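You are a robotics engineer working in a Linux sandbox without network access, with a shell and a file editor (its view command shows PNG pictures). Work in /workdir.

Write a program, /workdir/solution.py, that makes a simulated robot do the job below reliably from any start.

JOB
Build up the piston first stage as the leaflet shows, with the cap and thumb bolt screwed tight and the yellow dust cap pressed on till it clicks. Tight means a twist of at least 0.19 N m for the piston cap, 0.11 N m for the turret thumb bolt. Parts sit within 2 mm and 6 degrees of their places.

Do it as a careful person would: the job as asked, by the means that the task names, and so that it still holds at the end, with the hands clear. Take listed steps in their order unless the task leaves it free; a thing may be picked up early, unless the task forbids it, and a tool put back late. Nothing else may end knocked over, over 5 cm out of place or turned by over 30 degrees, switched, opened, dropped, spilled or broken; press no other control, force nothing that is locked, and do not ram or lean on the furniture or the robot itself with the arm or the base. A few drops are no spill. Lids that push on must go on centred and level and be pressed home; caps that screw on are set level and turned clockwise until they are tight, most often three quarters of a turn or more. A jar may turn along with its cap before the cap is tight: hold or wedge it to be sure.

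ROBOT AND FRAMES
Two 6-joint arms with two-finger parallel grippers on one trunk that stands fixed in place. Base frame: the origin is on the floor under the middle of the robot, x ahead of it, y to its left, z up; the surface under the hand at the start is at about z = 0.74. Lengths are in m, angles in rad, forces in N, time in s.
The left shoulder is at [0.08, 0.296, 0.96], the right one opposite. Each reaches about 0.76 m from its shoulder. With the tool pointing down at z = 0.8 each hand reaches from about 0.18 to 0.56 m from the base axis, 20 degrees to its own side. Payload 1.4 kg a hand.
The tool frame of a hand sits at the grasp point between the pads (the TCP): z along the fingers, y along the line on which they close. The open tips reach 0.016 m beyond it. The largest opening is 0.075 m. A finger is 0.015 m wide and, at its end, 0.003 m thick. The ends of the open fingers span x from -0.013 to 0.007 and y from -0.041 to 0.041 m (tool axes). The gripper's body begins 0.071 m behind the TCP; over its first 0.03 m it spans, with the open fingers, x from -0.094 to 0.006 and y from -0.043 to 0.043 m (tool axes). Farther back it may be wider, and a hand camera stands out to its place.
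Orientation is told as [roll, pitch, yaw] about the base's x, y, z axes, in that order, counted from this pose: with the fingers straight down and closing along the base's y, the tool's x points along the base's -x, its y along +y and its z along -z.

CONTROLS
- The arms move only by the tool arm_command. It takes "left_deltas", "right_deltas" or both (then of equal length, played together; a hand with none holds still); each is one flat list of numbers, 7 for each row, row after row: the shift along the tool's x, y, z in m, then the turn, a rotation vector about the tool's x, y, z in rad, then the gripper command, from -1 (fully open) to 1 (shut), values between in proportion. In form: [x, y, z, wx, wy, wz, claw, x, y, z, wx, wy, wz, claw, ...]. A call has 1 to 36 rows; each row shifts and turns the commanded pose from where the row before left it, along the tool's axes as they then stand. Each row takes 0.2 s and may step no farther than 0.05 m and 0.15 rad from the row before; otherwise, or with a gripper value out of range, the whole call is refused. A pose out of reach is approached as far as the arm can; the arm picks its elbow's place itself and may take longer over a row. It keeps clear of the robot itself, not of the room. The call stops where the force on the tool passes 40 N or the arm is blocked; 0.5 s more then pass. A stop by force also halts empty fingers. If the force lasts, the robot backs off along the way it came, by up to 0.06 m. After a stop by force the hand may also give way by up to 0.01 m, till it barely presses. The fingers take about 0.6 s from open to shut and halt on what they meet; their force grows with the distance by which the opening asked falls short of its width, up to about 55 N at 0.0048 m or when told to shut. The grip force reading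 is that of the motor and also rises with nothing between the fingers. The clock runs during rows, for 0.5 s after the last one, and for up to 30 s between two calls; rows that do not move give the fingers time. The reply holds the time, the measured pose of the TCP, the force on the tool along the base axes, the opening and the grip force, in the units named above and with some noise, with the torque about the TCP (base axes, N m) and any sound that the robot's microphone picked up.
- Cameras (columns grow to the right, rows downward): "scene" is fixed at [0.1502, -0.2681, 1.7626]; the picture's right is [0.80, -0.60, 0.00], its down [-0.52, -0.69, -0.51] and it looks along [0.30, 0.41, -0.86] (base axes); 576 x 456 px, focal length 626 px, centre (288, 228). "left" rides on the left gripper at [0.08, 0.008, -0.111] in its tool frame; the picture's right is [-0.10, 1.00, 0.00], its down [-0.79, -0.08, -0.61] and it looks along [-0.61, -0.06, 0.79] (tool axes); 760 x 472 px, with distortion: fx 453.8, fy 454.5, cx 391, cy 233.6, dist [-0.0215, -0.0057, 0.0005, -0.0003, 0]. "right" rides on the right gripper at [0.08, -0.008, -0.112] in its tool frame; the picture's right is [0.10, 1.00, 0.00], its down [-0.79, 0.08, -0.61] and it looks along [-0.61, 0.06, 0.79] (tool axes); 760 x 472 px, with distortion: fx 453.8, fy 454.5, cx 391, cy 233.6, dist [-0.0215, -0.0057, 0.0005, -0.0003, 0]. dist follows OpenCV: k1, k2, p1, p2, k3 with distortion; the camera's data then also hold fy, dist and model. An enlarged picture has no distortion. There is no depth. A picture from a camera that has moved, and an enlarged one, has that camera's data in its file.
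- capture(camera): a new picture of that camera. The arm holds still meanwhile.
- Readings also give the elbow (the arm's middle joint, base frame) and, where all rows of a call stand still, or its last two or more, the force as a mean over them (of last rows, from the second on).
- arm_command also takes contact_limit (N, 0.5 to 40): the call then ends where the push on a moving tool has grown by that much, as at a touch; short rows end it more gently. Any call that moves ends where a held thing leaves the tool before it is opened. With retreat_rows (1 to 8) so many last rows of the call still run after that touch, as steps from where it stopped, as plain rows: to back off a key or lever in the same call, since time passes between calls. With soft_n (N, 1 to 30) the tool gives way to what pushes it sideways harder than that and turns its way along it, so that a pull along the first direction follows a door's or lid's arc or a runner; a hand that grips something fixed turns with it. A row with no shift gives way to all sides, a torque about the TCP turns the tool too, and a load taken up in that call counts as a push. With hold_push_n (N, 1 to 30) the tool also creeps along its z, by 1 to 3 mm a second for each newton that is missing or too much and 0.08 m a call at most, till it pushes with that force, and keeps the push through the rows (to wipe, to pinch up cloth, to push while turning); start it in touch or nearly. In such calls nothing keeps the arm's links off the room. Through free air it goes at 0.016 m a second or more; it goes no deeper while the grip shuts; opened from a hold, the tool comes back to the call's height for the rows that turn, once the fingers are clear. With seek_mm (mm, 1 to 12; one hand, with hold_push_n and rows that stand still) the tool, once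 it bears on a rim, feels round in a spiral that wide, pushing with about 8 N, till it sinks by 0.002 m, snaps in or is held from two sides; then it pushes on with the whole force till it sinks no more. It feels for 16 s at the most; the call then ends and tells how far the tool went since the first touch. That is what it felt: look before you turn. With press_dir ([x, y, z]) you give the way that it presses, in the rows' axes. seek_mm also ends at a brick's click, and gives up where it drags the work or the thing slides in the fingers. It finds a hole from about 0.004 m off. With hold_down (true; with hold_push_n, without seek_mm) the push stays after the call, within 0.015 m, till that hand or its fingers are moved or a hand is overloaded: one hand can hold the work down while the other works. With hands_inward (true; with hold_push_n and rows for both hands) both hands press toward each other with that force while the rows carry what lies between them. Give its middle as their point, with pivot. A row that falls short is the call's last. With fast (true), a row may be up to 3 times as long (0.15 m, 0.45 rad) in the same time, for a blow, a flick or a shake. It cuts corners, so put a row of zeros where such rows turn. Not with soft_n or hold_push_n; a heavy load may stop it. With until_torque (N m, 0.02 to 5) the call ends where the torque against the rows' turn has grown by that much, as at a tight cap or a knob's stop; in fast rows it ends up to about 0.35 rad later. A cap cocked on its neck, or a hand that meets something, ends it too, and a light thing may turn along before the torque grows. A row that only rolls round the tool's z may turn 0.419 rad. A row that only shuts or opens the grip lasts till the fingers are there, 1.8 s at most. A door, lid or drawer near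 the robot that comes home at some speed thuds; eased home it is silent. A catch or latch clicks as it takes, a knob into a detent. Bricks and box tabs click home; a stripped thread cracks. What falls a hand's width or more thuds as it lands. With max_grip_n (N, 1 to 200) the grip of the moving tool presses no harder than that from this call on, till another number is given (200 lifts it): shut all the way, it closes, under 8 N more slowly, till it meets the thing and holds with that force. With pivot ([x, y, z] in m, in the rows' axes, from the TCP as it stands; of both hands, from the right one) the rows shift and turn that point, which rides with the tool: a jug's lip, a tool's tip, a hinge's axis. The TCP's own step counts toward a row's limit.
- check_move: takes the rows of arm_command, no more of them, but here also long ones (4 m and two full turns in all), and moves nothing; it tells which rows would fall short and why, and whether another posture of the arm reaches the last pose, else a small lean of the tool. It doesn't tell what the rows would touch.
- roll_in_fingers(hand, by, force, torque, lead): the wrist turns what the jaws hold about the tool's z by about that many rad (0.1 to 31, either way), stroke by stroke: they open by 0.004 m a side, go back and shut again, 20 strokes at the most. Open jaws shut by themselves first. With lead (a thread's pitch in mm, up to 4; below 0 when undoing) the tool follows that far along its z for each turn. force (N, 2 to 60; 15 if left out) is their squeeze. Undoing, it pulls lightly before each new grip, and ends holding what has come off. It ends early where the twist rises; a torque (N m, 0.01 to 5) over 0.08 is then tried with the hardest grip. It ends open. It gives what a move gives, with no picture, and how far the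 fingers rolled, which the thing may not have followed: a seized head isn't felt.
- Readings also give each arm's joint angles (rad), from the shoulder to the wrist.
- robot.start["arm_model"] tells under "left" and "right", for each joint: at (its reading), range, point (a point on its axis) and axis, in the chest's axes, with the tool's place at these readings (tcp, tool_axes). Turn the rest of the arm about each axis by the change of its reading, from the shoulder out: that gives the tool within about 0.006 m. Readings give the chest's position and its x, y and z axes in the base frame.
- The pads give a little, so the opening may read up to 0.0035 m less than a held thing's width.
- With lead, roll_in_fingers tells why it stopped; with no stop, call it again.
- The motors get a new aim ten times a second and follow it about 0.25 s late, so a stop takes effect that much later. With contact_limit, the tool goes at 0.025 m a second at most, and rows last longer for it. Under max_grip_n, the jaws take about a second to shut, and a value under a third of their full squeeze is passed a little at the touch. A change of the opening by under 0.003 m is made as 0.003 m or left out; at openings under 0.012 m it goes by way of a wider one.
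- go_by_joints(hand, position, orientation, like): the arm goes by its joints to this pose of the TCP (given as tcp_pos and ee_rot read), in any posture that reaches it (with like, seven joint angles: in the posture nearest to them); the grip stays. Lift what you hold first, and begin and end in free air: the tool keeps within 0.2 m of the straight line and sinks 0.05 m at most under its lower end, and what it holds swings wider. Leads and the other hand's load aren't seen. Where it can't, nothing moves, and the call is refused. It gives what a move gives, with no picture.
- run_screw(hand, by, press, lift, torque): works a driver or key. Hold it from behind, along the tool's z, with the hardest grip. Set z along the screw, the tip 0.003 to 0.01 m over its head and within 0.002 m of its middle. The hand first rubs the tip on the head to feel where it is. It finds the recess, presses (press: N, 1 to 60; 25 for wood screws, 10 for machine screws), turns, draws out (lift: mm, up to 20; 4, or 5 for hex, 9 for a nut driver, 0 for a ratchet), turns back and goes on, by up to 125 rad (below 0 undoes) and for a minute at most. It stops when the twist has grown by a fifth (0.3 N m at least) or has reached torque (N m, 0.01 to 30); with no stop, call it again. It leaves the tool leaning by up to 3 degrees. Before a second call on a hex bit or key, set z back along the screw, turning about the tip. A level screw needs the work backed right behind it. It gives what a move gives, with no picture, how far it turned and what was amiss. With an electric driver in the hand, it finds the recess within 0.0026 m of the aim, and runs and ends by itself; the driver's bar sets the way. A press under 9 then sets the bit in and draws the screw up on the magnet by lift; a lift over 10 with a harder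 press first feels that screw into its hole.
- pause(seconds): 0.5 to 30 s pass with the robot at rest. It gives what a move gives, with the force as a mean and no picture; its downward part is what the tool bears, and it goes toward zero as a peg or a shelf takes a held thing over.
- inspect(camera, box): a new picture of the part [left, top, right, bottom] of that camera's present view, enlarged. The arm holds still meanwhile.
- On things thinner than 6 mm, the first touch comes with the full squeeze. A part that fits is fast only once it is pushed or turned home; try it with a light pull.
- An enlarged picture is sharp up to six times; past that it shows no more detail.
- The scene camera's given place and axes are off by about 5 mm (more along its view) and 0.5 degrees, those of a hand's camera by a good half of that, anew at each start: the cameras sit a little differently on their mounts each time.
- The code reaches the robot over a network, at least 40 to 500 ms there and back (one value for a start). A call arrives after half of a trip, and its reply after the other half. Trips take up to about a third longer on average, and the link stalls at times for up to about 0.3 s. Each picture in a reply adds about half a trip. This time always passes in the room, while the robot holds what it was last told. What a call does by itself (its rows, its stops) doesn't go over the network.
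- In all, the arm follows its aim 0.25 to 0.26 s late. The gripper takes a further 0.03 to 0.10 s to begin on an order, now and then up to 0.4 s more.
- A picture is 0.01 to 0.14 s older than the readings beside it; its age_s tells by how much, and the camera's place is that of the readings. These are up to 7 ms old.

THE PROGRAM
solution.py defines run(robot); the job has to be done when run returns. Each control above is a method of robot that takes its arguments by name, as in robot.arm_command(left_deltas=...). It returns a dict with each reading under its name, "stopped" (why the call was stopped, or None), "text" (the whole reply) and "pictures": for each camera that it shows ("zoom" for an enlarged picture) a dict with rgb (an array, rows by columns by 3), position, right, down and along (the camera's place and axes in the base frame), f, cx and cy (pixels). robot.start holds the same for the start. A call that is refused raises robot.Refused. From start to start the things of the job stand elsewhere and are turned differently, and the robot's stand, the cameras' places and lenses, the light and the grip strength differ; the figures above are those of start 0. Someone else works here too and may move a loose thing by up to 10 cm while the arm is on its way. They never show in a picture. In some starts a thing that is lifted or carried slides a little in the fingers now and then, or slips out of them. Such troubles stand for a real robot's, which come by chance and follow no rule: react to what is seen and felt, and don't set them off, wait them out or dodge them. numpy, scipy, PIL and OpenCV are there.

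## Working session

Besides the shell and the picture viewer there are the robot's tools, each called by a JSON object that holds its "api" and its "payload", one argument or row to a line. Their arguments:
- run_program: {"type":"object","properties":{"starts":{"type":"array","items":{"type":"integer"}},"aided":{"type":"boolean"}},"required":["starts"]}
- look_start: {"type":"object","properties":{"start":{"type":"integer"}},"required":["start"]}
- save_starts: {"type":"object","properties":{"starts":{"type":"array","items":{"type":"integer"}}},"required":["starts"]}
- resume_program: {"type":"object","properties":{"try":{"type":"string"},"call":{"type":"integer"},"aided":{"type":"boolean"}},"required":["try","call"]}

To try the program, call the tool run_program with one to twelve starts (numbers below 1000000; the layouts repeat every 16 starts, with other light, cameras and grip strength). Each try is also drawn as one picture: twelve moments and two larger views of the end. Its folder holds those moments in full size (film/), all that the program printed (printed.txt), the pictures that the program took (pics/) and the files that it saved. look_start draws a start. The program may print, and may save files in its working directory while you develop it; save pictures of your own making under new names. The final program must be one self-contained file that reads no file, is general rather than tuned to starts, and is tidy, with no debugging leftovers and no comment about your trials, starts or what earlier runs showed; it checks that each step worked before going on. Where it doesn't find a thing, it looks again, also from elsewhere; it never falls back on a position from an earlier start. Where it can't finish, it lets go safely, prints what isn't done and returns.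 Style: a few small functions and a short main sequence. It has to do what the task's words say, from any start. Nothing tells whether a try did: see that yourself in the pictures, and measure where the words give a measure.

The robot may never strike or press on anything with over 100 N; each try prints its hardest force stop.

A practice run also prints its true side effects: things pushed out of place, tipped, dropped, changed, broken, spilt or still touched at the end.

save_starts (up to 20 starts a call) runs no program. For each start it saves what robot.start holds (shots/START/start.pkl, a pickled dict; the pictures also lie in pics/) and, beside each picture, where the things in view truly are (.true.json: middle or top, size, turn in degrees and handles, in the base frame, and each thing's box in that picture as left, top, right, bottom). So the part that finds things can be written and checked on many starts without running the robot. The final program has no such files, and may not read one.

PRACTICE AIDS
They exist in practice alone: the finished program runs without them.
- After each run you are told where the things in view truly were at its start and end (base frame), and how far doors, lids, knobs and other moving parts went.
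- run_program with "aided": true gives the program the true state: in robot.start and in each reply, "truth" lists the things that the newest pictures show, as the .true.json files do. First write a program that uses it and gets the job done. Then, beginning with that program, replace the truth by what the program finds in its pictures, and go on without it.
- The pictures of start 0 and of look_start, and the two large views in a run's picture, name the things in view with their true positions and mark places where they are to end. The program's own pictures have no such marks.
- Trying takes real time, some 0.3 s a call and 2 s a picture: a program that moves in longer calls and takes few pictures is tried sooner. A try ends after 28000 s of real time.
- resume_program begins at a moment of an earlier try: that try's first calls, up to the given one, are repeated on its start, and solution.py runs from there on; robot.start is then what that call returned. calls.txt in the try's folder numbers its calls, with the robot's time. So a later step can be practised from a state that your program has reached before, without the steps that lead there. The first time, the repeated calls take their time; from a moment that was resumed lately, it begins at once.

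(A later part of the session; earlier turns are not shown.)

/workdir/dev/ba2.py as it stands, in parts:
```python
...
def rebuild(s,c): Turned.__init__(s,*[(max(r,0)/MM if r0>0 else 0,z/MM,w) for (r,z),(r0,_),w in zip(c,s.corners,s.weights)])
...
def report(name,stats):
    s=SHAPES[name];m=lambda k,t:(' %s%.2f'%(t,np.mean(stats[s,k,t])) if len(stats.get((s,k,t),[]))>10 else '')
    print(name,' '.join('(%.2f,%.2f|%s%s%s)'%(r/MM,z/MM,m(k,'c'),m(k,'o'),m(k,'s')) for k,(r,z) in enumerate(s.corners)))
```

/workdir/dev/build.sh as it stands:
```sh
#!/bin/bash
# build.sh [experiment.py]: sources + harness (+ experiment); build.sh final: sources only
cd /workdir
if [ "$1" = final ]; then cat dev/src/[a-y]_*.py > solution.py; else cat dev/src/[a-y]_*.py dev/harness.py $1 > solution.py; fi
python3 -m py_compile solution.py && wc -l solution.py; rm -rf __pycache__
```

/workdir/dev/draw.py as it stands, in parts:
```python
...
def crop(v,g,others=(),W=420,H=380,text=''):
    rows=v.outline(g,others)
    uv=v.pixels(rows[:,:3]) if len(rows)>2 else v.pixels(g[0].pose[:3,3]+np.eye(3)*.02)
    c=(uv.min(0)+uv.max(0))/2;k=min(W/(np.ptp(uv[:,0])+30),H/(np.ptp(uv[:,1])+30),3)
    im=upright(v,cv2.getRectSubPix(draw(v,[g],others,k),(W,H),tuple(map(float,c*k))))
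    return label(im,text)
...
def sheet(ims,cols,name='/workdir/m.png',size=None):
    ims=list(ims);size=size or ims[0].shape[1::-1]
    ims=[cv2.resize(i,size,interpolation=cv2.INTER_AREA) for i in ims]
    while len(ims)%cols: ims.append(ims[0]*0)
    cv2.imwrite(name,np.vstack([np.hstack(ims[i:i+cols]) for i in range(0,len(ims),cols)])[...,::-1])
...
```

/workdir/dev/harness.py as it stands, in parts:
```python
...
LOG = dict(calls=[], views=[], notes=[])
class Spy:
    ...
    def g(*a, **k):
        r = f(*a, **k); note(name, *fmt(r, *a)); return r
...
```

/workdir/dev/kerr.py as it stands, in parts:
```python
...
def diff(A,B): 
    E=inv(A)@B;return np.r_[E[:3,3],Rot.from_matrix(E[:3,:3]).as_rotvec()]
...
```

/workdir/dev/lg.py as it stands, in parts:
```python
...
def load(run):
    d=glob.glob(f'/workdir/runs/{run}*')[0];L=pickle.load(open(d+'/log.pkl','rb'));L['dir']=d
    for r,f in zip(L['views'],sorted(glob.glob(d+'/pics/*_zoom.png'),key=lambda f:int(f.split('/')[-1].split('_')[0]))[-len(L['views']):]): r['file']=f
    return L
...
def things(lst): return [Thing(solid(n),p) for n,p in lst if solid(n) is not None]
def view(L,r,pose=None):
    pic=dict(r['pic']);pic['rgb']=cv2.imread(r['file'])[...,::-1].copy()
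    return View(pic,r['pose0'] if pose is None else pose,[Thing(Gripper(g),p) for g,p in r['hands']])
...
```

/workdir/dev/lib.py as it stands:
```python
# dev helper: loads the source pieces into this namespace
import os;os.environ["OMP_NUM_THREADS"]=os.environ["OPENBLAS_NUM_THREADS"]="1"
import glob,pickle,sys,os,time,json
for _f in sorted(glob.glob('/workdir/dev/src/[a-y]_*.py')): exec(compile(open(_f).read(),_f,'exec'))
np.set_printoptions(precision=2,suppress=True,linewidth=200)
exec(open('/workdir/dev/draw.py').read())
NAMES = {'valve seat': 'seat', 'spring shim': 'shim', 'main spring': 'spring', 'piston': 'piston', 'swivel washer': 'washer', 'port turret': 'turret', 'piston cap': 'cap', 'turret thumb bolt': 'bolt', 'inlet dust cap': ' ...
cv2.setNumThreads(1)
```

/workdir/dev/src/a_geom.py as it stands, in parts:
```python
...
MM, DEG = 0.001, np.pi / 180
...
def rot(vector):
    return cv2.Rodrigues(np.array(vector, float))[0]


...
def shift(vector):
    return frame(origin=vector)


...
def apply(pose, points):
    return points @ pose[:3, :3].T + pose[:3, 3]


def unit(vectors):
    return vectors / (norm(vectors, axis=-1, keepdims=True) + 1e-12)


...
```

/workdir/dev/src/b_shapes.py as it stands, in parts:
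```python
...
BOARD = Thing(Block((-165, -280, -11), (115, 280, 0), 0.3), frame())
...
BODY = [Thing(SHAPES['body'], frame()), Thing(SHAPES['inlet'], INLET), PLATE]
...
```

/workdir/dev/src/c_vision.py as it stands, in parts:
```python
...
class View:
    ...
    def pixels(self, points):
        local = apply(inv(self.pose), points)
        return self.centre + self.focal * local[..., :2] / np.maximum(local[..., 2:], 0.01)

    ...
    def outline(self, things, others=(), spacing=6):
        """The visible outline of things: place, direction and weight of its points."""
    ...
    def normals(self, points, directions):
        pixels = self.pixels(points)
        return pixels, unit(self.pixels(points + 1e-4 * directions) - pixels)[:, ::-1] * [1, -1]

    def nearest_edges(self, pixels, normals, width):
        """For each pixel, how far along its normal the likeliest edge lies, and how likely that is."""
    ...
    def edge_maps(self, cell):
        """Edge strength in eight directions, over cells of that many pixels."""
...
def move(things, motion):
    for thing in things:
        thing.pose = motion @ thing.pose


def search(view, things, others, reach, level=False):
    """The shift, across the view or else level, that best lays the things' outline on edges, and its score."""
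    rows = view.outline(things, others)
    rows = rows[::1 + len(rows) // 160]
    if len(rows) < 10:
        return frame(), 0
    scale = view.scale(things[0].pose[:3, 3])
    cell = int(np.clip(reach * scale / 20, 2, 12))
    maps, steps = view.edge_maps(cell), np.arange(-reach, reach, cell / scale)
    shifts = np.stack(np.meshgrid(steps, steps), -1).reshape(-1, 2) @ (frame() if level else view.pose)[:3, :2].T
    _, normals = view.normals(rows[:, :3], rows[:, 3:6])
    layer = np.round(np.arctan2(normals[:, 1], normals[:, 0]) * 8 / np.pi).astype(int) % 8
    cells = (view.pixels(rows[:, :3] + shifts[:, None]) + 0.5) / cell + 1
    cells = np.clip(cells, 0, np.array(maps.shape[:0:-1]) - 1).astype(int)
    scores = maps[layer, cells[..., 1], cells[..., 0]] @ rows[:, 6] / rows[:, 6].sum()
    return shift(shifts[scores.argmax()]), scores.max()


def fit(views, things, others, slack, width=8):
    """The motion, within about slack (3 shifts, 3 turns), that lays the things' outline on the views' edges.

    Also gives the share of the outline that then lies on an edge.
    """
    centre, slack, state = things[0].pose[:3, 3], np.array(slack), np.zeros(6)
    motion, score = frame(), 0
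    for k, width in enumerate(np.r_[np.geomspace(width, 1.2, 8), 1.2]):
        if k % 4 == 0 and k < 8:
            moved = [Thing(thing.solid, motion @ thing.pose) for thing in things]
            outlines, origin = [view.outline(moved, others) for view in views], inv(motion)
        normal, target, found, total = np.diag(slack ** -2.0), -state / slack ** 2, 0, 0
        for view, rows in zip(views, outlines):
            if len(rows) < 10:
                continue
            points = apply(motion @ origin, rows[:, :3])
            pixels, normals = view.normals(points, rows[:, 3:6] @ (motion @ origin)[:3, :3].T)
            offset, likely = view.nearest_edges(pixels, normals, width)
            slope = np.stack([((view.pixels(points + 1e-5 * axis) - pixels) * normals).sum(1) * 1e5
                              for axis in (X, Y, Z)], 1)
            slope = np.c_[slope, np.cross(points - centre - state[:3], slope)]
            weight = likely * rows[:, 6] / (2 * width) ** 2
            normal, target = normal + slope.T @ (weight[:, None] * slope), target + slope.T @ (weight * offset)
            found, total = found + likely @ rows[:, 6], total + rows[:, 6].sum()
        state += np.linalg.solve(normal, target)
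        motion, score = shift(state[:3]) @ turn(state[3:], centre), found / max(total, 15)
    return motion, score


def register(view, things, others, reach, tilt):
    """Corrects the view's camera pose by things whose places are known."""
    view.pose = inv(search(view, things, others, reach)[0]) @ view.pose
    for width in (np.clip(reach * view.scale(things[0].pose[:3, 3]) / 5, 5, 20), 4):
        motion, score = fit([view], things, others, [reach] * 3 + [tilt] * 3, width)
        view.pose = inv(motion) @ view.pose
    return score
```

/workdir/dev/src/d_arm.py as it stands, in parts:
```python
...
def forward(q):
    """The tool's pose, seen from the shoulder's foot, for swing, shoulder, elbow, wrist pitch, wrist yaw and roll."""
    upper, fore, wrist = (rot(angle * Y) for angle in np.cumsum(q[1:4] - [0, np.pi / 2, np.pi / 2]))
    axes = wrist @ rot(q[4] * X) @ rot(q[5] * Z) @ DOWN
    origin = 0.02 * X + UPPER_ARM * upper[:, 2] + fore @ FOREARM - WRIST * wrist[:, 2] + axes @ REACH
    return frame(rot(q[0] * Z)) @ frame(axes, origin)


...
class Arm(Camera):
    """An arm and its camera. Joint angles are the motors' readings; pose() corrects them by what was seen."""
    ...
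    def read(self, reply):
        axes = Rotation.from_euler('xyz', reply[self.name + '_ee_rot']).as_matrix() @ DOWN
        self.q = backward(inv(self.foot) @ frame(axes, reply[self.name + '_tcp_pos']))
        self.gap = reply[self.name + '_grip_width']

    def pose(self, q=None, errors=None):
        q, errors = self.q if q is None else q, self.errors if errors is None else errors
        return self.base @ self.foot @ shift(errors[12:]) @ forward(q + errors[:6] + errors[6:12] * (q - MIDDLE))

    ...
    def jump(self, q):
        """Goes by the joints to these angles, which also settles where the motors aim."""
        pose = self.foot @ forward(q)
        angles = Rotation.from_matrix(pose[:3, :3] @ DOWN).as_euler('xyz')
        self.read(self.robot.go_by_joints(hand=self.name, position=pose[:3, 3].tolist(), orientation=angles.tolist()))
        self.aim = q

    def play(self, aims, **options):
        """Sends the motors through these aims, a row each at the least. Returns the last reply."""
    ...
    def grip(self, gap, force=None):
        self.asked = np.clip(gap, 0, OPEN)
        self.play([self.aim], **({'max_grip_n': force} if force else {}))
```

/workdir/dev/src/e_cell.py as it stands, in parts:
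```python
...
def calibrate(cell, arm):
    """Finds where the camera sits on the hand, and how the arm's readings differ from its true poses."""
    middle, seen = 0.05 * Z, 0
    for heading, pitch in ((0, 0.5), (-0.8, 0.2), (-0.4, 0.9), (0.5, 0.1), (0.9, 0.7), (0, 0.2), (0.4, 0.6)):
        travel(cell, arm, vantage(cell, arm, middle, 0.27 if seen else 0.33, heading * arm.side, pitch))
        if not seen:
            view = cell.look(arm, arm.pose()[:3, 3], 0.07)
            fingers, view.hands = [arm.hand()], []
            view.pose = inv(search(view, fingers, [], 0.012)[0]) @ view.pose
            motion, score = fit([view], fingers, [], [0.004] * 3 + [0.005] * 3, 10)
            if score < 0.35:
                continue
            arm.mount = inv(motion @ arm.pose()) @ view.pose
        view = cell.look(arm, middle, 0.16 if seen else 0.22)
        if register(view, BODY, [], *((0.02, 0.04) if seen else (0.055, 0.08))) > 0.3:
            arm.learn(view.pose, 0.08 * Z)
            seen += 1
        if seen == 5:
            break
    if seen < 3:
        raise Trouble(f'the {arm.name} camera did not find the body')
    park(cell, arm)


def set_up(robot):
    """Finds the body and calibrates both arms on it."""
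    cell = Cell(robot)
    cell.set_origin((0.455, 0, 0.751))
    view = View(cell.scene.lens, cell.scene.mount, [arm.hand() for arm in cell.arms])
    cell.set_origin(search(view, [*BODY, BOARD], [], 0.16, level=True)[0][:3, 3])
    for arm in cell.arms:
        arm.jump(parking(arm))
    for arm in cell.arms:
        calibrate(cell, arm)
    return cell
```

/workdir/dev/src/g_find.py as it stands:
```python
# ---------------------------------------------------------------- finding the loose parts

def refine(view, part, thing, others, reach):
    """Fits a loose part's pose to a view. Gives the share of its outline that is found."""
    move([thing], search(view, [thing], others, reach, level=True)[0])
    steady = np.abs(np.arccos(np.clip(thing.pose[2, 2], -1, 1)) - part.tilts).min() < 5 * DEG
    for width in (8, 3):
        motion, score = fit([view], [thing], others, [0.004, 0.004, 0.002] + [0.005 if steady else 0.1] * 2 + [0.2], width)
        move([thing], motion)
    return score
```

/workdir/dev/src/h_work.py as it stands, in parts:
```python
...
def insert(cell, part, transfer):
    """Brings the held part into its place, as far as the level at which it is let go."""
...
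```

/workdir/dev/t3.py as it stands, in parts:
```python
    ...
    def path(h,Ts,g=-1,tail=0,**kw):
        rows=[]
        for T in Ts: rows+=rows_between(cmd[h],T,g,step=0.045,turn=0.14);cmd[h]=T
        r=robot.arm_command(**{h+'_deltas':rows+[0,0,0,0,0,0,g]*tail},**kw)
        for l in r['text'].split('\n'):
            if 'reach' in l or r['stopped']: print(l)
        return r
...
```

```bash
cd /workdir; head -c 1500 runs/013_start0/calls.txt; echo; python3 - <<'EOF'
import pickle,numpy as np
np.set_printoptions(precision=5,suppress=True,linewidth=200)
L=pickle.load(open('/workdir/runs/013_start0/log.pkl','rb'))
for i in (3,4,5,24,25,31,32):
    c=L['calls'][i];r=c['reply'];print(i,r['time_s'],r['left_wrist_force'],r['left_wrist_torque'],r['left_tcp_pos'])
    if i in(3,24,31): print(np.reshape(c['kw']['left_deltas'],(-1,7)))
print(L['calls'][5]['reply']['text'])
L=pickle.load(open('/workdir/runs/012_start7/log.pkl','rb'))
print(L['calls'][0]['kw'],L['calls'][0]['reply']['text'])
EOF
```

```text
1 2.2 s arm_command
2 3.7 s arm_command
3 5.7 s arm_command
4 7.8 s arm_command
5 10.0 s arm_command
6 12.1 s arm_command
7 14.2 s arm_command
8 16.2 s arm_command
9 18.3 s arm_command
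10 20.1 s arm_command
11 22.0 s arm_command
12 23.8 s arm_command
13 25.7 s arm_command
14 27.6 s arm_command
15 29.6 s arm_command
16 31.5 s arm_command
17 33.7 s arm_command
18 36.1 s arm_command
19 38.4 s arm_command
20 40.6 s arm_command
21 42.9 s arm_command
22 45.1 s arm_command
23 47.4 s arm_command
24 49.3 s arm_command
25 51.1 s arm_command
26 53.0 s arm_command
27 54.8 s arm_command
28 56.7 s arm_command
29 58.5 s arm_command
30 60.4 s arm_command
31 62.2 s arm_command
32 64.1 s arm_command
33 65.9 s arm_command
34 67.8 s arm_command
35 69.6 s arm_command
36 71.5 s arm_command
37 73.3 s arm_command
38 75.2 s arm_command
39 77.0 s arm_command
40 78.9 s arm_command
41 80.8 s arm_command
42 82.6 s arm_command
43 84.5 s arm_command
44 86.3 s arm_command

3 7.8 [-1.3, 2.0, 0.0] [0.01, -0.05, 0.03] [0.4291, -0.0858, 0.8951]
[[-0.02534  0.01125 -0.02968 -0.03837 -0.04943 -0.0437  -1.     ]
 [ 0.       0.       0.      -0.      -0.       0.      -1.     ]
 [ 0.00791 -0.00342  0.00864  0.01141  0.0149   0.01324 -1.     ]
 [ 0.00663 -0.00282  0.00717  0.00958  0.01237  0.01095 -1.     ]
 [ 0.00532 -0.00224  0.00571  0.0077   0.00986  0.00871 -1.     ]
 [ 0.004   -0.00167  0.00427  0.0058   0.00738  0.0065  -1.     ]
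 [ 0.00267 -0.00111  0.00284  0.00388  0.00491  0.00432 -1.     ]]
4 10.0 [-1.5, 3.0, 0.2] [-0.04, -0.03, 0.06] [0.4285, -0.0866, 0.896]
5 12.1 [0.2, -0.3, 0.6] [0.03, -0.01, 0.03] [0.429, -0.0857, 0.897]
24 51.1 [-0.2, 0.8, -0.1] [0.0, -0.01, 0.02] [0.4287, -0.0871, 0.8938]
[[-0.02894 -0.00142 -0.01051  0.00421 -0.07004 -0.00211 -1.     ]
 [ 0.      -0.       0.       0.      -0.       0.      -1.     ]
 [ 0.00734  0.00037  0.00231 -0.00105  0.01751  0.00053 -1.     ]
 [ 0.00734  0.00037  0.00231 -0.00105  0.01751  0.00053 -1.     ]
 [ 0.00734  0.00037  0.00231 -0.00105  0.01751  0.00053 -1.     ]
 [ 0.00734  0.00037  0.00231 -0.00105  0.01751  0.00053 -1.     ]]
25 53.0 [-0.2, 0.7, -0.4] [-0.03, -0.01, 0.01] [0.428, -0.087, 0.892]
31 64.1 [-0.7, 0.2, 0.1] [0.01, 0.02, -0.01] [0.4246, -0.0837, 0.8893]
[[ 0.01335  0.00089 -0.00283 -0.00336  0.05587  0.00168 -1.     ]
 [ 0.      -0.       0.       0.      -0.       0.      -1.     ]
 [-0.00336 -0.00022  0.00059  0.00084 -0.01397 -0.00042 -1.     ]
 [-0.00336 -0.00022  0.00059  0.00084 -0.01397 -0.00042 -1.     ]
 [-0.00336 -0.00022  0.00059  0.00084 -0.01397 -0.00042 -1.     ]
 [-0.00336 -0.00022  0.00059  0.00084 -0.01397 -0.00042 -1.     ]]
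32 65.9 [-0.5, 0.9, 0.7] [0.03, 0.04, -0.03] [0.4242, -0.0831, 0.889]
time_s: 12.1
left_tcp_pos: [0.429, -0.0857, 0.897]
left_ee_rot: [0.0, -0.597, -0.738]
left_wrist_force: [0.2, -0.3, 0.6]
left_wrist_torque: [0.03, -0.01, 0.03]
left_grip_width: 0.075
left_finger_force: 0.1
left_joint angles: [0.817, 0.684, 0.0, 1.3, 0.56, 1.616, 0.065]
left_elbow: [0.188, 0.1641, 1.164]
right_tcp_pos: [0.2905, -0.4131, 0.9802]
right_ee_rot: [0.002, 0.01, -0.005]
right_wrist_force: [0.0, -0.2, -0.8]
right_wrist_torque: [0.0, 0.03, -0.01]
right_grip_width: 0.075
right_finger_force: 0.0
right_joint angles: [-0.389, 0.105, 0.0, 1.717, 1.332, 1.574, -0.386]
right_elbow: [0.104, -0.3179, 1.2229]
left joints allow a turn about the tool's z of: [2.094, -1.92]
chest position: [-0.0, -0.0002, 0.9598]
chest axes: [[1.0, 0.0, 0.0], [0.0, 1.0, 0.0], [0.0, 0.0, 1.0]]
{'hand': 'left', 'position': [0.26688627811927057, 0.3999374646520739, 1.0295744619293759], 'orientation': [2.7755575615628914e-17, -0.19159265358979272, 0.44999999999999996]} time_s: 1.6
left_tcp_pos: [0.268, 0.4022, 1.0294]
left_ee_rot: [0.009, -0.188, 0.454]
left_wrist_force: [1.3, 0.3, 0.5]
left_wrist_torque: [0.01, -0.01, 0.0]
left_grip_width: 0.075
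left_finger_force: 0.0
left_joint angles: [-0.45, -0.14, 0.0, 1.742, 1.351, 1.58, 0.003]
left_elbow: [0.0449, 0.2928, 1.2208]
right_tcp_pos: [0.2919, -0.1612, 0.982]
right_ee_rot: [0.013, 0.0, 0.002]
right_wrist_force: [-0.2, -0.1, 0.0]
right_wrist_torque: [-0.01, -0.02, -0.02]
right_grip_width: 0.075
right_finger_force: 0.1
right_joint angles: [0.461, 0.133, 0.0, 1.676, 1.326, 1.56, 0.461]
right_elbow: [0.1089, -0.2749, 1.222]
chest position: [-0.0, -0.0, 0.9599]
chest axes: [[1.0, 0.0001, 0.0], [-0.0001, 1.0, 0.0], [0.0, 0.0, 1.0]]
```

```bash
cd /workdir; cat > dev/e4.py <<'EOF'
def experiment(robot):
    a = Arm(robot, 'left', 1); rng = np.random.default_rng(0); R = LOG['R'] = []
    q0 = np.array([-0.82, 0.62, 1.30, 0.62, 0.03, 0.06])
    a.jump(np.array([-.82, .3, 1.4, .8, 0, 0])); a.play([q0]); a.grip(0.03)
    D = np.array([14, -49, -54, 56, 34, 30]) * .001
    V = {'ease': (D, [1, 1, .7, .45, .25, .1, 0]), 'slow': (D, [1, 1] + list(np.linspace(.6, 0, 9))), 'lin3': (D, [1, 1, .67, .33, 0]),
         'over': (D, [1, 1, .67, .33, 0, -.1, .2, .2]), 'dith': (D, [1, 1, -.5, -.5, .35, .35, -.25, .2, -.15, .12, -.1, .07, -.05, 0]), 'small': (.7 * D, [1, 1, .67, .33, 0]),
         'zeros': (D, [0, 0, 0, 0])}
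    for name, (d, sh) in V.items():
        for k in range(9 if name != 'zeros' else 4):
            r = a.play([q0 + s * d for s in sh]); R.append((name, q0, a.q, r['left_joint angles'], r['left_tcp_pos']))
    for k in range(6):
        a.jump(q0 + D); a.jump(q0); r = robot.last; R.append(('jump', q0, a.q, r['left_joint angles'], r['left_tcp_pos']))
EOF
dev/build.sh dev/e4.py
cat > /tmp/a.py <<'EOF'
import sys;sys.path.insert(0,'/workdir/dev')
from lib import *
np.set_printoptions(precision=1,suppress=True,linewidth=200,formatter={'float':lambda x:'%5.1f'%x})
for d in sorted(glob.glob('/workdir/runs/'+sys.argv[1]+'*')):
    L=pickle.load(open(d+'/log.pkl','rb'));print(L['notes'])
    for name in dict.fromkeys(r[0] for r in L['R']):
        R=[r for r in L['R'] if r[0]==name]
        lag=np.array([r[1]-r[2] for r in R])*1000;e=np.array([(forward(r[2])-forward(r[1]))[:3,3]@rot(r[1][0]*Z) for r in R])*1000
        sd=lambda x:np.sqrt((np.diff(x[1:],axis=0)**2).mean(0)/2)
        print('%-5s'%name,lag.mean(0),sd(lag),'|',e.mean(0),sd(e),'| rad',e[:,0])
EOF
```

```text
1045 solution.py
```

{"api": "run_program", "payload": {
  "starts": [7,3],
  "aided": true
}}

```text
start 7: the program ran to its end; ended at 2 s after 2 calls; force stops 0; side effects: none; picture: runs/014_start7/film.png
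truly, at the start (base frame, m): valve seat middle [0.487, 0.225, 0.748], turned 144.0 degrees; spring shim middle [0.335, 0.11, 0.761], turned -90.0 degrees; main spring middle [0.524, 0.07, 0.765], turned 10.0 degrees; piston middle [0.53, 0.183, 0.773], turned -156.0 degrees; swivel washer middle [0.33, -0.205, 0.761], turned -90.0 degrees; port turret middle [0.343, -0.117, 0.762], turned 24.0 degrees; piston cap middle [0.329, -0.002, 0.772], turned 28.0 degrees; turret thumb bolt middle [0.379, -0.303, 0.763], turned -116.0 degrees; inlet dust cap middle [0.527, -0.004, 0.761], turned -144.0 degrees; first stage body middle [0.43, -0.08, 0.794], turned -90.0 degrees; first stage job board middle [0.405, -0.08, 0.755], turned -90.0 degrees; first stage leaflet middle [0.695, -0.035, 0.873], turned -95.0 degrees
truly, at the end (base frame, m): valve seat middle [0.487, 0.225, 0.748], turned 144.0 degrees; spring shim middle [0.335, 0.11, 0.761], turned -90.0 degrees; main spring middle [0.524, 0.07, 0.765], turned 10.0 degrees; piston middle [0.53, 0.183, 0.773], turned -156.0 degrees; swivel washer middle [0.33, -0.205, 0.761], turned -90.0 degrees; port turret middle [0.343, -0.117, 0.762], turned 24.0 degrees; piston cap middle [0.329, -0.002, 0.772], turned 28.0 degrees; turret thumb bolt middle [0.379, -0.303, 0.763], turned -116.0 degrees; inlet dust cap middle [0.527, -0.004, 0.761], turned -144.0 degrees; first stage body middle [0.43, -0.08, 0.794], turned -90.0 degrees; first stage job board middle [0.405, -0.08, 0.755], turned -90.0 degrees; first stage leaflet middle [0.695, -0.035, 0.873], turned -95.0 degrees
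EXC    raise Trouble(f'the {self.name} arm was stopped: {reply["stopped"] or "out of reach"}')
<run_path>.Trouble: the left arm was stopped: out of reach

start 3: the program ran to its end; ended at 154 s after 73 calls; force stops 0; side effects: none; picture: runs/014_start3/film.png
truly, at the start (base frame, m): valve seat middle [0.642, 0.141, 0.759], turned -149.0 degrees; spring shim middle [0.435, 0.21, 0.761], turned -90.0 degrees; main spring middle [0.336, 0.091, 0.753], turned -84.0 degrees; piston middle [0.417, 0.089, 0.773], turned -7.0 degrees; swivel washer middle [0.43, -0.105, 0.761], turned -90.0 degrees; port turret middle [0.417, -0.24, 0.762], turned -36.0 degrees; piston cap middle [0.622, 0.048, 0.772], turned 178.0 degrees; turret thumb bolt middle [0.505, 0.208, 0.763], turned 110.0 degrees; inlet dust cap middle [0.418, -0.059, 0.761], turned -82.0 degrees; first stage body middle [0.53, 0.02, 0.794], turned -90.0 degrees; first stage job board middle [0.505, 0.02, 0.755], turned -90.0 degrees
truly, at the end (base frame, m): valve seat middle [0.642, 0.141, 0.759], turned -149.0 degrees; spring shim middle [0.435, 0.21, 0.761], turned -90.0 degrees; main spring middle [0.336, 0.091, 0.753], turned -84.0 degrees; piston middle [0.417, 0.089, 0.773], turned -7.0 degrees; swivel washer middle [0.43, -0.105, 0.761], turned -90.0 degrees; port turret middle [0.417, -0.24, 0.762], turned -36.0 degrees; piston cap middle [0.622, 0.048, 0.772], turned 178.0 degrees; turret thumb bolt middle [0.505, 0.208, 0.763], turned 110.0 degrees; inlet dust cap middle [0.418, -0.059, 0.761], turned -82.0 degrees; first stage body middle [0.53, 0.02, 0.794], turned -90.0 degrees; first stage job board middle [0.505, 0.02, 0.755], turned -90.0 degrees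; first stage leaflet middle [0.787, -0.018, 0.873], turned -90.0 degrees; blue hose middle [0.652, -0.405, 0.744]
```

```bash
cd /workdir; python3 /tmp/a.py 014
```

```text
['[73 154s] real 343.24 cpu 0.99']
ease  [ -2.0  17.2   3.4  -9.7  -9.8  -7.4] [  0.4   1.5   2.3   2.6   2.3   2.2] | [ -0.8   2.3   8.9] [  0.2   0.3   0.6] | rad [ -0.1  -0.0  -0.2  -0.5  -1.2  -1.2  -1.3  -1.5  -1.1]
slow  [ -2.6  20.1   1.4  -9.6  -6.3  -2.1] [  0.6   1.9   3.3   3.4   3.1   1.7] | [ -1.2   2.3   9.7] [  0.3   0.6   0.9] | rad [ -1.8  -1.3  -1.2  -1.0  -0.8  -1.0  -1.5  -1.5  -0.5]
lin3  [ -5.9  21.1  10.9 -17.5  -2.8   3.6] [  0.3   2.0   2.4   2.9   1.7   1.8] | [ -0.6   3.7  12.7] [  0.6   0.3   0.9] | rad [ -0.8  -0.9  -0.9  -0.5   0.1  -1.6  -0.8  -0.3   0.2]
over  [ -4.5  18.1  11.5 -18.2  -3.8   3.4] [  1.0   1.5   2.9   3.0   1.1   1.5] | [ -0.7   3.2  11.3] [  0.5   0.5   0.9] | rad [ -0.7  -0.8   0.1  -0.2  -1.6  -0.8  -1.0  -0.8  -0.7]
dith  [ -1.3   2.2   3.2 -10.4   1.5  11.8] [  1.0   2.3   3.1   2.2   1.1   1.6] | [ -1.5   1.0   1.2] [  0.6   0.5   1.4] | rad [ -1.0  -1.9  -1.8  -1.2  -1.8  -0.9  -1.4  -0.9  -2.4]
small [ -3.5  15.9  12.2 -19.6  -2.5   5.8] [  1.1   0.8   4.0   2.7   3.6   1.5] | [ -0.9   2.5  10.3] [  0.7   0.8   1.3] | rad [ -2.0  -1.5  -0.7   0.2  -0.5  -1.7  -0.4  -1.2  -0.3]
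zeros [ -3.0  16.7  13.3 -21.4  -2.3   6.7] [  0.1   0.1   0.5   0.5   0.0   0.1] | [ -1.0   2.2  11.0] [  0.0   0.0   0.1] | rad [ -0.9  -1.0  -1.0  -1.1]
jump  [ -2.7  19.4  11.6  -6.6  -8.2  -8.4] [  0.5   1.8   2.6   2.1   1.1   1.6] | [  2.0   2.4  13.3] [  0.3   0.2   0.8] | rad [  1.5   1.7   2.5   2.3   2.1   1.7]
['[2 2s] Traceback (most recent call last):\n  File "solution.py", line 982, in run\n    (globals().get(\'experiment\') or _real_run)(SPY)\n    ~~~~~~~~~~~~~~~~~~~~~~~~~~~~~~~~~~~~~~~~~~^^^^^\n  File "solution.py", line 1036, in experiment\n    a.jump(np.array([-.82, .3, 1.4, .8, 0, 0])); a.play([q0]); a.grip(0.03)\n                                                 ~~~~~~^^^^^^\n  File "solution.py", line 505, in play\n    raise Trouble(f\'the {self.name} arm was stopped: {reply["stopped"] or "out of reach"}\')\n<run_path>.Trouble: the left arm was stopped: out of reach\n', '[2 2s] real 4.76 cpu 0.47']
```

```bash
cd /workdir; cat dev/ba2.py; cat > /tmp/b.py <<'EOF'
import sys;sys.path.insert(0,'/workdir/dev')
from lg import *
L=load('012_start7');R={r['n']:r for r in L['views']}
ims=[]
for n in (33,38,76,112,246,297,275,330):
    r=R[n];v=view(L,r);f=r['fits'][-1];v.pose=f['cam'];ims.append(crop(v,things(f['things']),things(f['others']),456,480,'%d %.2f'%(n,f['score'])))
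sheet(ims,4)
EOF
python3 /tmp/b.py
```

```text
# bundle adjustment of sections. data: list of (view, group of things, others); the group moves rigidly per view
import sys;sys.path.insert(0,'/workdir/dev')
from lg import *
def rebuild(s,c): Turned.__init__(s,*[(max(r,0)/MM if r0>0 else 0,z/MM,w) for (r,z),(r0,_),w in zip(c,s.corners,s.weights)])
def adjust(data,width,fixed=(),prior=.3,slack=[.004]*3+[.02]*3,freeze=()):
    solids=[]
    for v,g,o in data:
        for t in g:
            if t.solid not in solids: solids.append(t.solid)
    off={};N=1
    for s in solids: off[s]=N;N+=2*len(s.corners) if isinstance(s,Turned) else 3
    H=np.eye(N)/(prior*MM)**2;b=np.zeros(N);stats={};scores=[]
    for n,k,a in fixed:
        if SHAPES[n] in off: i=off[SHAPES[n]]+2*k+a;H[i,i]*=1e8
    if PLATE.solid in off: i=off[PLATE.solid]+1;H[i,i]*=1e8
    for s in solids:
        if s in freeze:
            for i in range(off[s],off[s]+(2*len(s.corners) if isinstance(s,Turned) else 3)): H[i,i]*=1e8
    for v,g,o in data:
        m,sc=fit([v],g,o,slack,max(width,2.5));scores.append(sc)
        v.pose=inv(m)@v.pose
        for t in o+v.hands:
            if not any(t is x for x in BODY): t.pose=inv(m)@t.pose
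        JP,JS,EE,WW=[],[],[],[]
        for t in g:
            rows=v.outline([t],[x for x in g if x is not t]+o)
            if len(rows)<3: continue
            P=rows[:,:3];uv,n=v.normals(P,rows[:,3:6]);e,l=v.nearest_edges(uv,n,width)
            S=np.stack([((v.pixels(P+1e-5*a)-uv)*n).sum(1)*1e5 for a in(X,Y,Z)],1)
            Js=np.zeros((len(P),N));loc=apply(inv(t.pose),P);Sl=S@t.pose[:3,:3];s=t.solid;I=np.arange(len(P))
            if isinstance(s,Turned):
                rz=np.c_[np.hypot(loc[:,0],loc[:,1]),loc[:,2]];sr=(Sl*unit(loc*[1,1,0])).sum(1)
                c=s.corners;d=np.roll(c,-1,0)-c;u=np.clip(((rz[:,None]-c)*d).sum(2)/(d*d).sum(1),0,1)
                k=norm(rz[:,None]-c-u[...,None]*d,axis=2).argmin(1);u=u[I,k];k1=(k+1)%len(c)
                for kk,w in((k,1-u),(k1,u)):
                    Js[I,off[s]+2*kk]+=sr*w;Js[I,off[s]+2*kk+1]+=Sl[:,2]*w
                for a,b_,uu,ll,ww in zip(k,k1,u,l,rows[:,6]): stats.setdefault((s,a if uu<.999 else b_,'s' if .001<uu<.999 else 'o' if ww==1 and s.weights[a if uu<.999 else b_]!=1 else 'c'),[]).append(ll)
                if s is SHAPES['inlet']: Js[:,0]=S[:,2]
            else:
                onx=np.abs(rows[:,4])>.5;Js[:,off[s]]=Sl[:,0]*np.sign(loc[:,0])*onx;Js[:,off[s]+1]=Sl[:,1]*np.sign(loc[:,1])*~onx;Js[:,off[s]+2]=Sl[:,2]
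            JP.append(np.c_[S,np.cross(P-g[0].pose[:3,3],S)]);JS.append(Js);EE.append(e);WW.append(l*np.maximum(rows[:,6],.3)/max(width,1.5)**2)
        if not JP: continue
        Jp,Js,e,W=np.vstack(JP),np.vstack(JS),np.concatenate(EE),np.concatenate(WW)
        A=Jp.T@(W[:,None]*Jp)+np.diag(np.array(slack)**-2.);C=Jp.T@(W[:,None]*Js)
        H+=Js.T@(W[:,None]*Js)-C.T@np.linalg.solve(A,C);b+=Js.T@(W*e)-C.T@np.linalg.solve(A,Jp.T@(W*e))
    x=np.linalg.solve(H,b);INLET[2,3]+=x[0]
    for s in solids:
        if isinstance(s,Turned): rebuild(s,s.corners+x[off[s]:off[s]+2*len(s.corners)].reshape(-1,2))
        else: d=x[off[s]:off[s]+3];s.high=s.high+d;s.low=s.low-d*[1,1,0]
    return stats,np.array(scores)
def report(name,stats):
    s=SHAPES[name];m=lambda k,t:(' %s%.2f'%(t,np.mean(stats[s,k,t])) if len(stats.get((s,k,t),[]))>10 else '')
    print(name,' '.join('(%.2f,%.2f|%s%s%s)'%(r/MM,z/MM,m(k,'c'),m(k,'o'),m(k,'s')) for k,(r,z) in enumerate(s.corners)))
```

View /workdir/m.png

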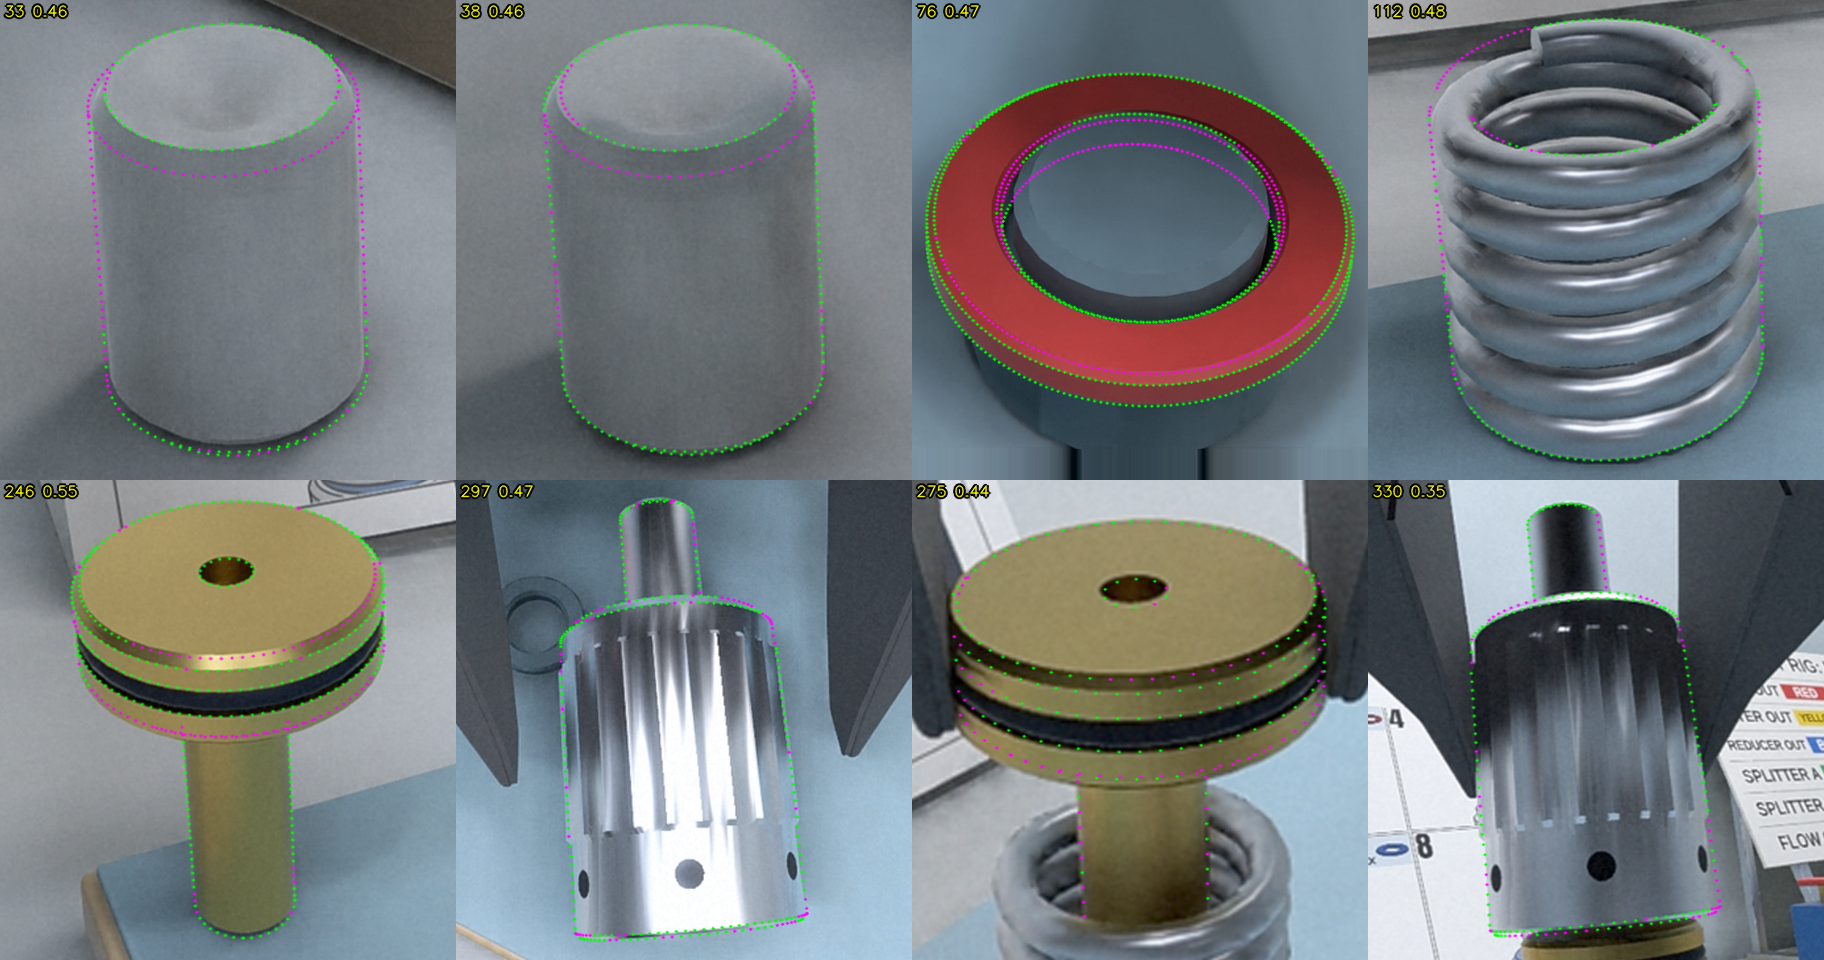

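```bash
cd /workdir; python3 - <<'EOF'
p='/workdir/dev/src/c_vision.py';s=open(p).read()
a=s.index('def search(');b=s.index('def fit(')
s=s[:a]+'''def search(views, things, others, spans):
    """The shift, within these spans (vectors), that best lays the things' outline on edges, and its score."""
    count, scale = (20, 7)[len(spans) - 2], views[0].scale(things[0].pose[:3, 3])
    step = np.clip(norm(spans[0]) * scale / count, 2, 12) / scale
    steps = [np.arange(-int(norm(span) / step), int(norm(span) / step) + 1) * step for span in spans]
    shifts = np.stack(np.meshgrid(*steps), -1).reshape(-1, len(spans)) @ unit(np.array(spans))
    scores = np.zeros(len(shifts))
    for view in views:
        rows = view.outline(things, others)
        rows = rows[::1 + len(rows) // 160]
        if len(rows) < 10:
            continue
        cell = int(np.clip(round(step * view.scale(things[0].pose[:3, 3])), 2, 12))
        maps, (_, normals) = view.edge_maps(cell), view.normals(rows[:, :3], rows[:, 3:6])
        layer = np.round(np.arctan2(normals[:, 1], normals[:, 0]) * 8 / np.pi).astype(int) % 8
        cells = (view.pixels(rows[:, :3] + shifts[:, None]) + 0.5) / cell + 1
        cells = np.clip(cells, 0, np.array(maps.shape[:0:-1]) - 1).astype(int)
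        scores += maps[layer, cells[..., 1], cells[..., 0]] @ rows[:, 6] / rows[:, 6].sum() / len(views)
    return shift(shifts[scores.argmax()]), scores.max()


'''+s[b:]
s=s.replace("inv(search(view, things, others, reach)[0])","inv(search([view], things, others, reach * view.pose[:3, :2].T)[0])")
open(p,'w').write(s)
p='/workdir/dev/src/e_cell.py';s=open(p).read()
s=s.replace("search(view, fingers, [], 0.012)","search([view], fingers, [], 0.012 * view.pose[:3, :2].T)")
s=s.replace("search(view, [*BODY, BOARD], [], 0.16, level=True)","search([view], [*BODY, BOARD], [], [0.16 * X, 0.16 * Y])")
open(p,'w').write(s)
p='/workdir/dev/src/g_find.py';s=open(p).read()
s=s.replace("search(view, [thing], others, reach, level=True)","search([view], [thing], others, [reach * X, reach * Y])")
open(p,'w').write(s)
EOF
cat > dev/ba3.py <<'EOF'
# profile adjustment with cameras fixed; data: list of (views, thing, others)
from ba2 import *
def adjust3(data,width,fixed=(),prior=.3):
    s=data[0][1].solid;N=2*len(s.corners);H=np.eye(N)/(prior*MM)**2;b=np.zeros(N);stats={};scores=[]
    for k,a in fixed: H[2*k+a,2*k+a]*=1e8
    slack=np.array([.004]*3+[.05]*3)
    for vs,t,o in data:
        m,sc=fit(vs,[t],o,slack,max(width,2.5));scores.append(sc);move([t],m);JP,JS,EE,WW=[],[],[],[]
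        for v in vs:
            rows=v.outline([t],o)
            if len(rows)<3: continue
            P=rows[:,:3];uv,n=v.normals(P,rows[:,3:6]);e,l=v.nearest_edges(uv,n,width)
            S=np.stack([((v.pixels(P+1e-5*a)-uv)*n).sum(1)*1e5 for a in(X,Y,Z)],1)
            Js=np.zeros((len(P),N));loc=apply(inv(t.pose),P);Sl=S@t.pose[:3,:3];I=np.arange(len(P))
            rz=np.c_[np.hypot(loc[:,0],loc[:,1]),loc[:,2]];sr=(Sl*unit(loc*[1,1,0])).sum(1)
            c=s.corners;d=np.roll(c,-1,0)-c;u=np.clip(((rz[:,None]-c)*d).sum(2)/(d*d).sum(1),0,1)
            k=norm(rz[:,None]-c-u[...,None]*d,axis=2).argmin(1);u=u[I,k];k1=(k+1)%len(c)
            for kk,w in((k,1-u),(k1,u)): Js[I,2*kk]+=sr*w;Js[I,2*kk+1]+=Sl[:,2]*w
            for a,b_,uu,ll,ww in zip(k,k1,u,l,rows[:,6]): stats.setdefault((s,a if uu<.999 else b_,'s' if .001<uu<.999 else 'o' if ww==1 and s.weights[a if uu<.999 else b_]!=1 else 'c'),[]).append(ll)
            JP.append(np.c_[S,np.cross(P-t.pose[:3,3],S)]);JS.append(Js);EE.append(e);WW.append(l*np.maximum(rows[:,6],.3)/max(width,1.5)**2)
        Jp,Js,e,W=np.vstack(JP),np.vstack(JS),np.concatenate(EE),np.concatenate(WW)
        A=Jp.T@(W[:,None]*Jp)+np.diag(slack**-2.);C=Jp.T@(W[:,None]*Js)
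        H+=Js.T@(W[:,None]*Js)-C.T@np.linalg.solve(A,C);b+=Js.T@(W*e)-C.T@np.linalg.solve(A,Jp.T@(W*e))
    rebuild(s,s.corners+np.linalg.solve(H,b).reshape(-1,2));return stats,np.array(scores)
def gather(runs,name,least=.4,every=1):
    data=[]
    for run in runs:
        L=load(run);V=L['views'];two=[]
        for i,r in enumerate(V):
            fs=[f for f in r['fits'] if f['things'][0][0]==name]
            if not fs or fs[-1]['score']<least: continue
            f=fs[-1];same=lambda j:0<=j<len(V) and any(g['score']==f['score'] for g in V[j]['fits'])
            if same(i-1): continue
            rs=[r]+([V[i+1]] if same(i+1) else [])
            item=([view(L,x,[g for g in x['fits'] if g['score']==f['score']][-1]['cam']) for x in rs],things(f['things'])[0],things(f['others']))
            (two if len(rs)>1 else data).append(item)
        data+=two[::every]
    return data
EOF
cat > /tmp/b.py <<'EOF'
import sys;sys.path.insert(0,'/workdir/dev')
from ba3 import *
for name,fixed,every in (('seat',[(4,1)],1),('shim',[(4,1)],1),('spring',[(6,1)],3),('piston',[(11,1)],1),('cap',[(11,1)],1)):
    data=gather(['012_start7'],name,.39,every);print(name,[len(d[0]) for d in data])
    for w in (3,2,2,1.5,1.2,1.2): st,sc=adjust3(data,w,fixed)
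    report(name,st);print(sc)
EOF
python3 /tmp/b.py
```

```text
seat [1, 1, 1, 1, 2, 2, 2, 2]
seat (0.00,-0.00|) (5.21,-0.00| c0.76) (5.82,0.52| c0.61 s0.51) (5.87,15.25| c0.12) (5.34,16.00| c0.68) (0.00,16.00|)
[0.55 0.49 0.44 0.49 0.58 0.59 0.59 0.43]
shim [1, 1, 1, 2, 2, 2, 2]
shim (9.84,0.34| c0.23) (13.88,-0.03| o0.77) (14.58,0.44| c0.75 s0.64) (14.59,2.28| c0.71) (14.00,3.00| c0.64) (9.92,2.85| c0.44) (9.41,2.26| c0.51) (9.36,0.93| c0.34)
[0.58 0.57 0.57 0.61 0.57 0.6  0.59]
spring [1, 1, 1, 2, 2, 2, 2, 2, 2]
spring (10.50,0.50|) (11.76,0.08|) (13.13,0.77| o0.63) (13.44,1.66| o0.58 s0.47) (13.45,26.73| o0.31) (13.20,27.16| o0.17) (12.00,28.00| o0.65) (10.80,27.21| o0.64) (10.32,26.50| o0.62) (10.00,1.80|)
[0.51 0.56 0.54 0.57 0.51 0.53 0.52 0.54 0.51]
piston [1, 1, 1, 1, 2, 2, 2, 2, 2]
piston (0.00,-0.00|) (4.80,0.01|) (5.62,0.20| c0.65 s0.59) (5.90,30.02| c0.43) (8.50,33.50|) (8.50,36.00|) (16.10,35.35|) (16.41,35.49| c0.68 s0.55) (16.49,38.54| c0.85 s0.70) (16.44,41.30| c0.77 s0.63) (16.49,43.96| c0.67) (15.57,45.00| c0.75) (2.85,45.02| c0.94) (2.80,40.00|) (0.00,40.00|)
[0.77 0.8  0.78 0.75 0.72 0.62 0.7  0.65 0.73]
cap [1, 1, 1, 2, 2, 2, 2, 2, 2, 2, 2, 2]
cap (17.52,0.22|) (20.21,0.16| c0.54) (20.29,0.18| c0.47 s0.48) (20.57,15.26| s0.36) (21.53,17.94| o0.23 s0.54) (21.33,49.06| o0.29 s0.46) (20.25,51.53| s0.55) (20.45,54.93| c0.57 s0.80) (17.90,56.85| c0.33) (7.98,57.00| c0.00 s0.70) (7.92,81.64| c0.83) (6.96,82.00|) (4.50,82.00|) (4.50,70.00|) (0.00,70.00|) (0.00,50.00|) (17.00,50.00|) (17.00,0.50|)
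[0.56 0.57 0.58 0.51 0.58 0.56 0.5  0.48 0.46 0.49 0.46 0.5 ]
```

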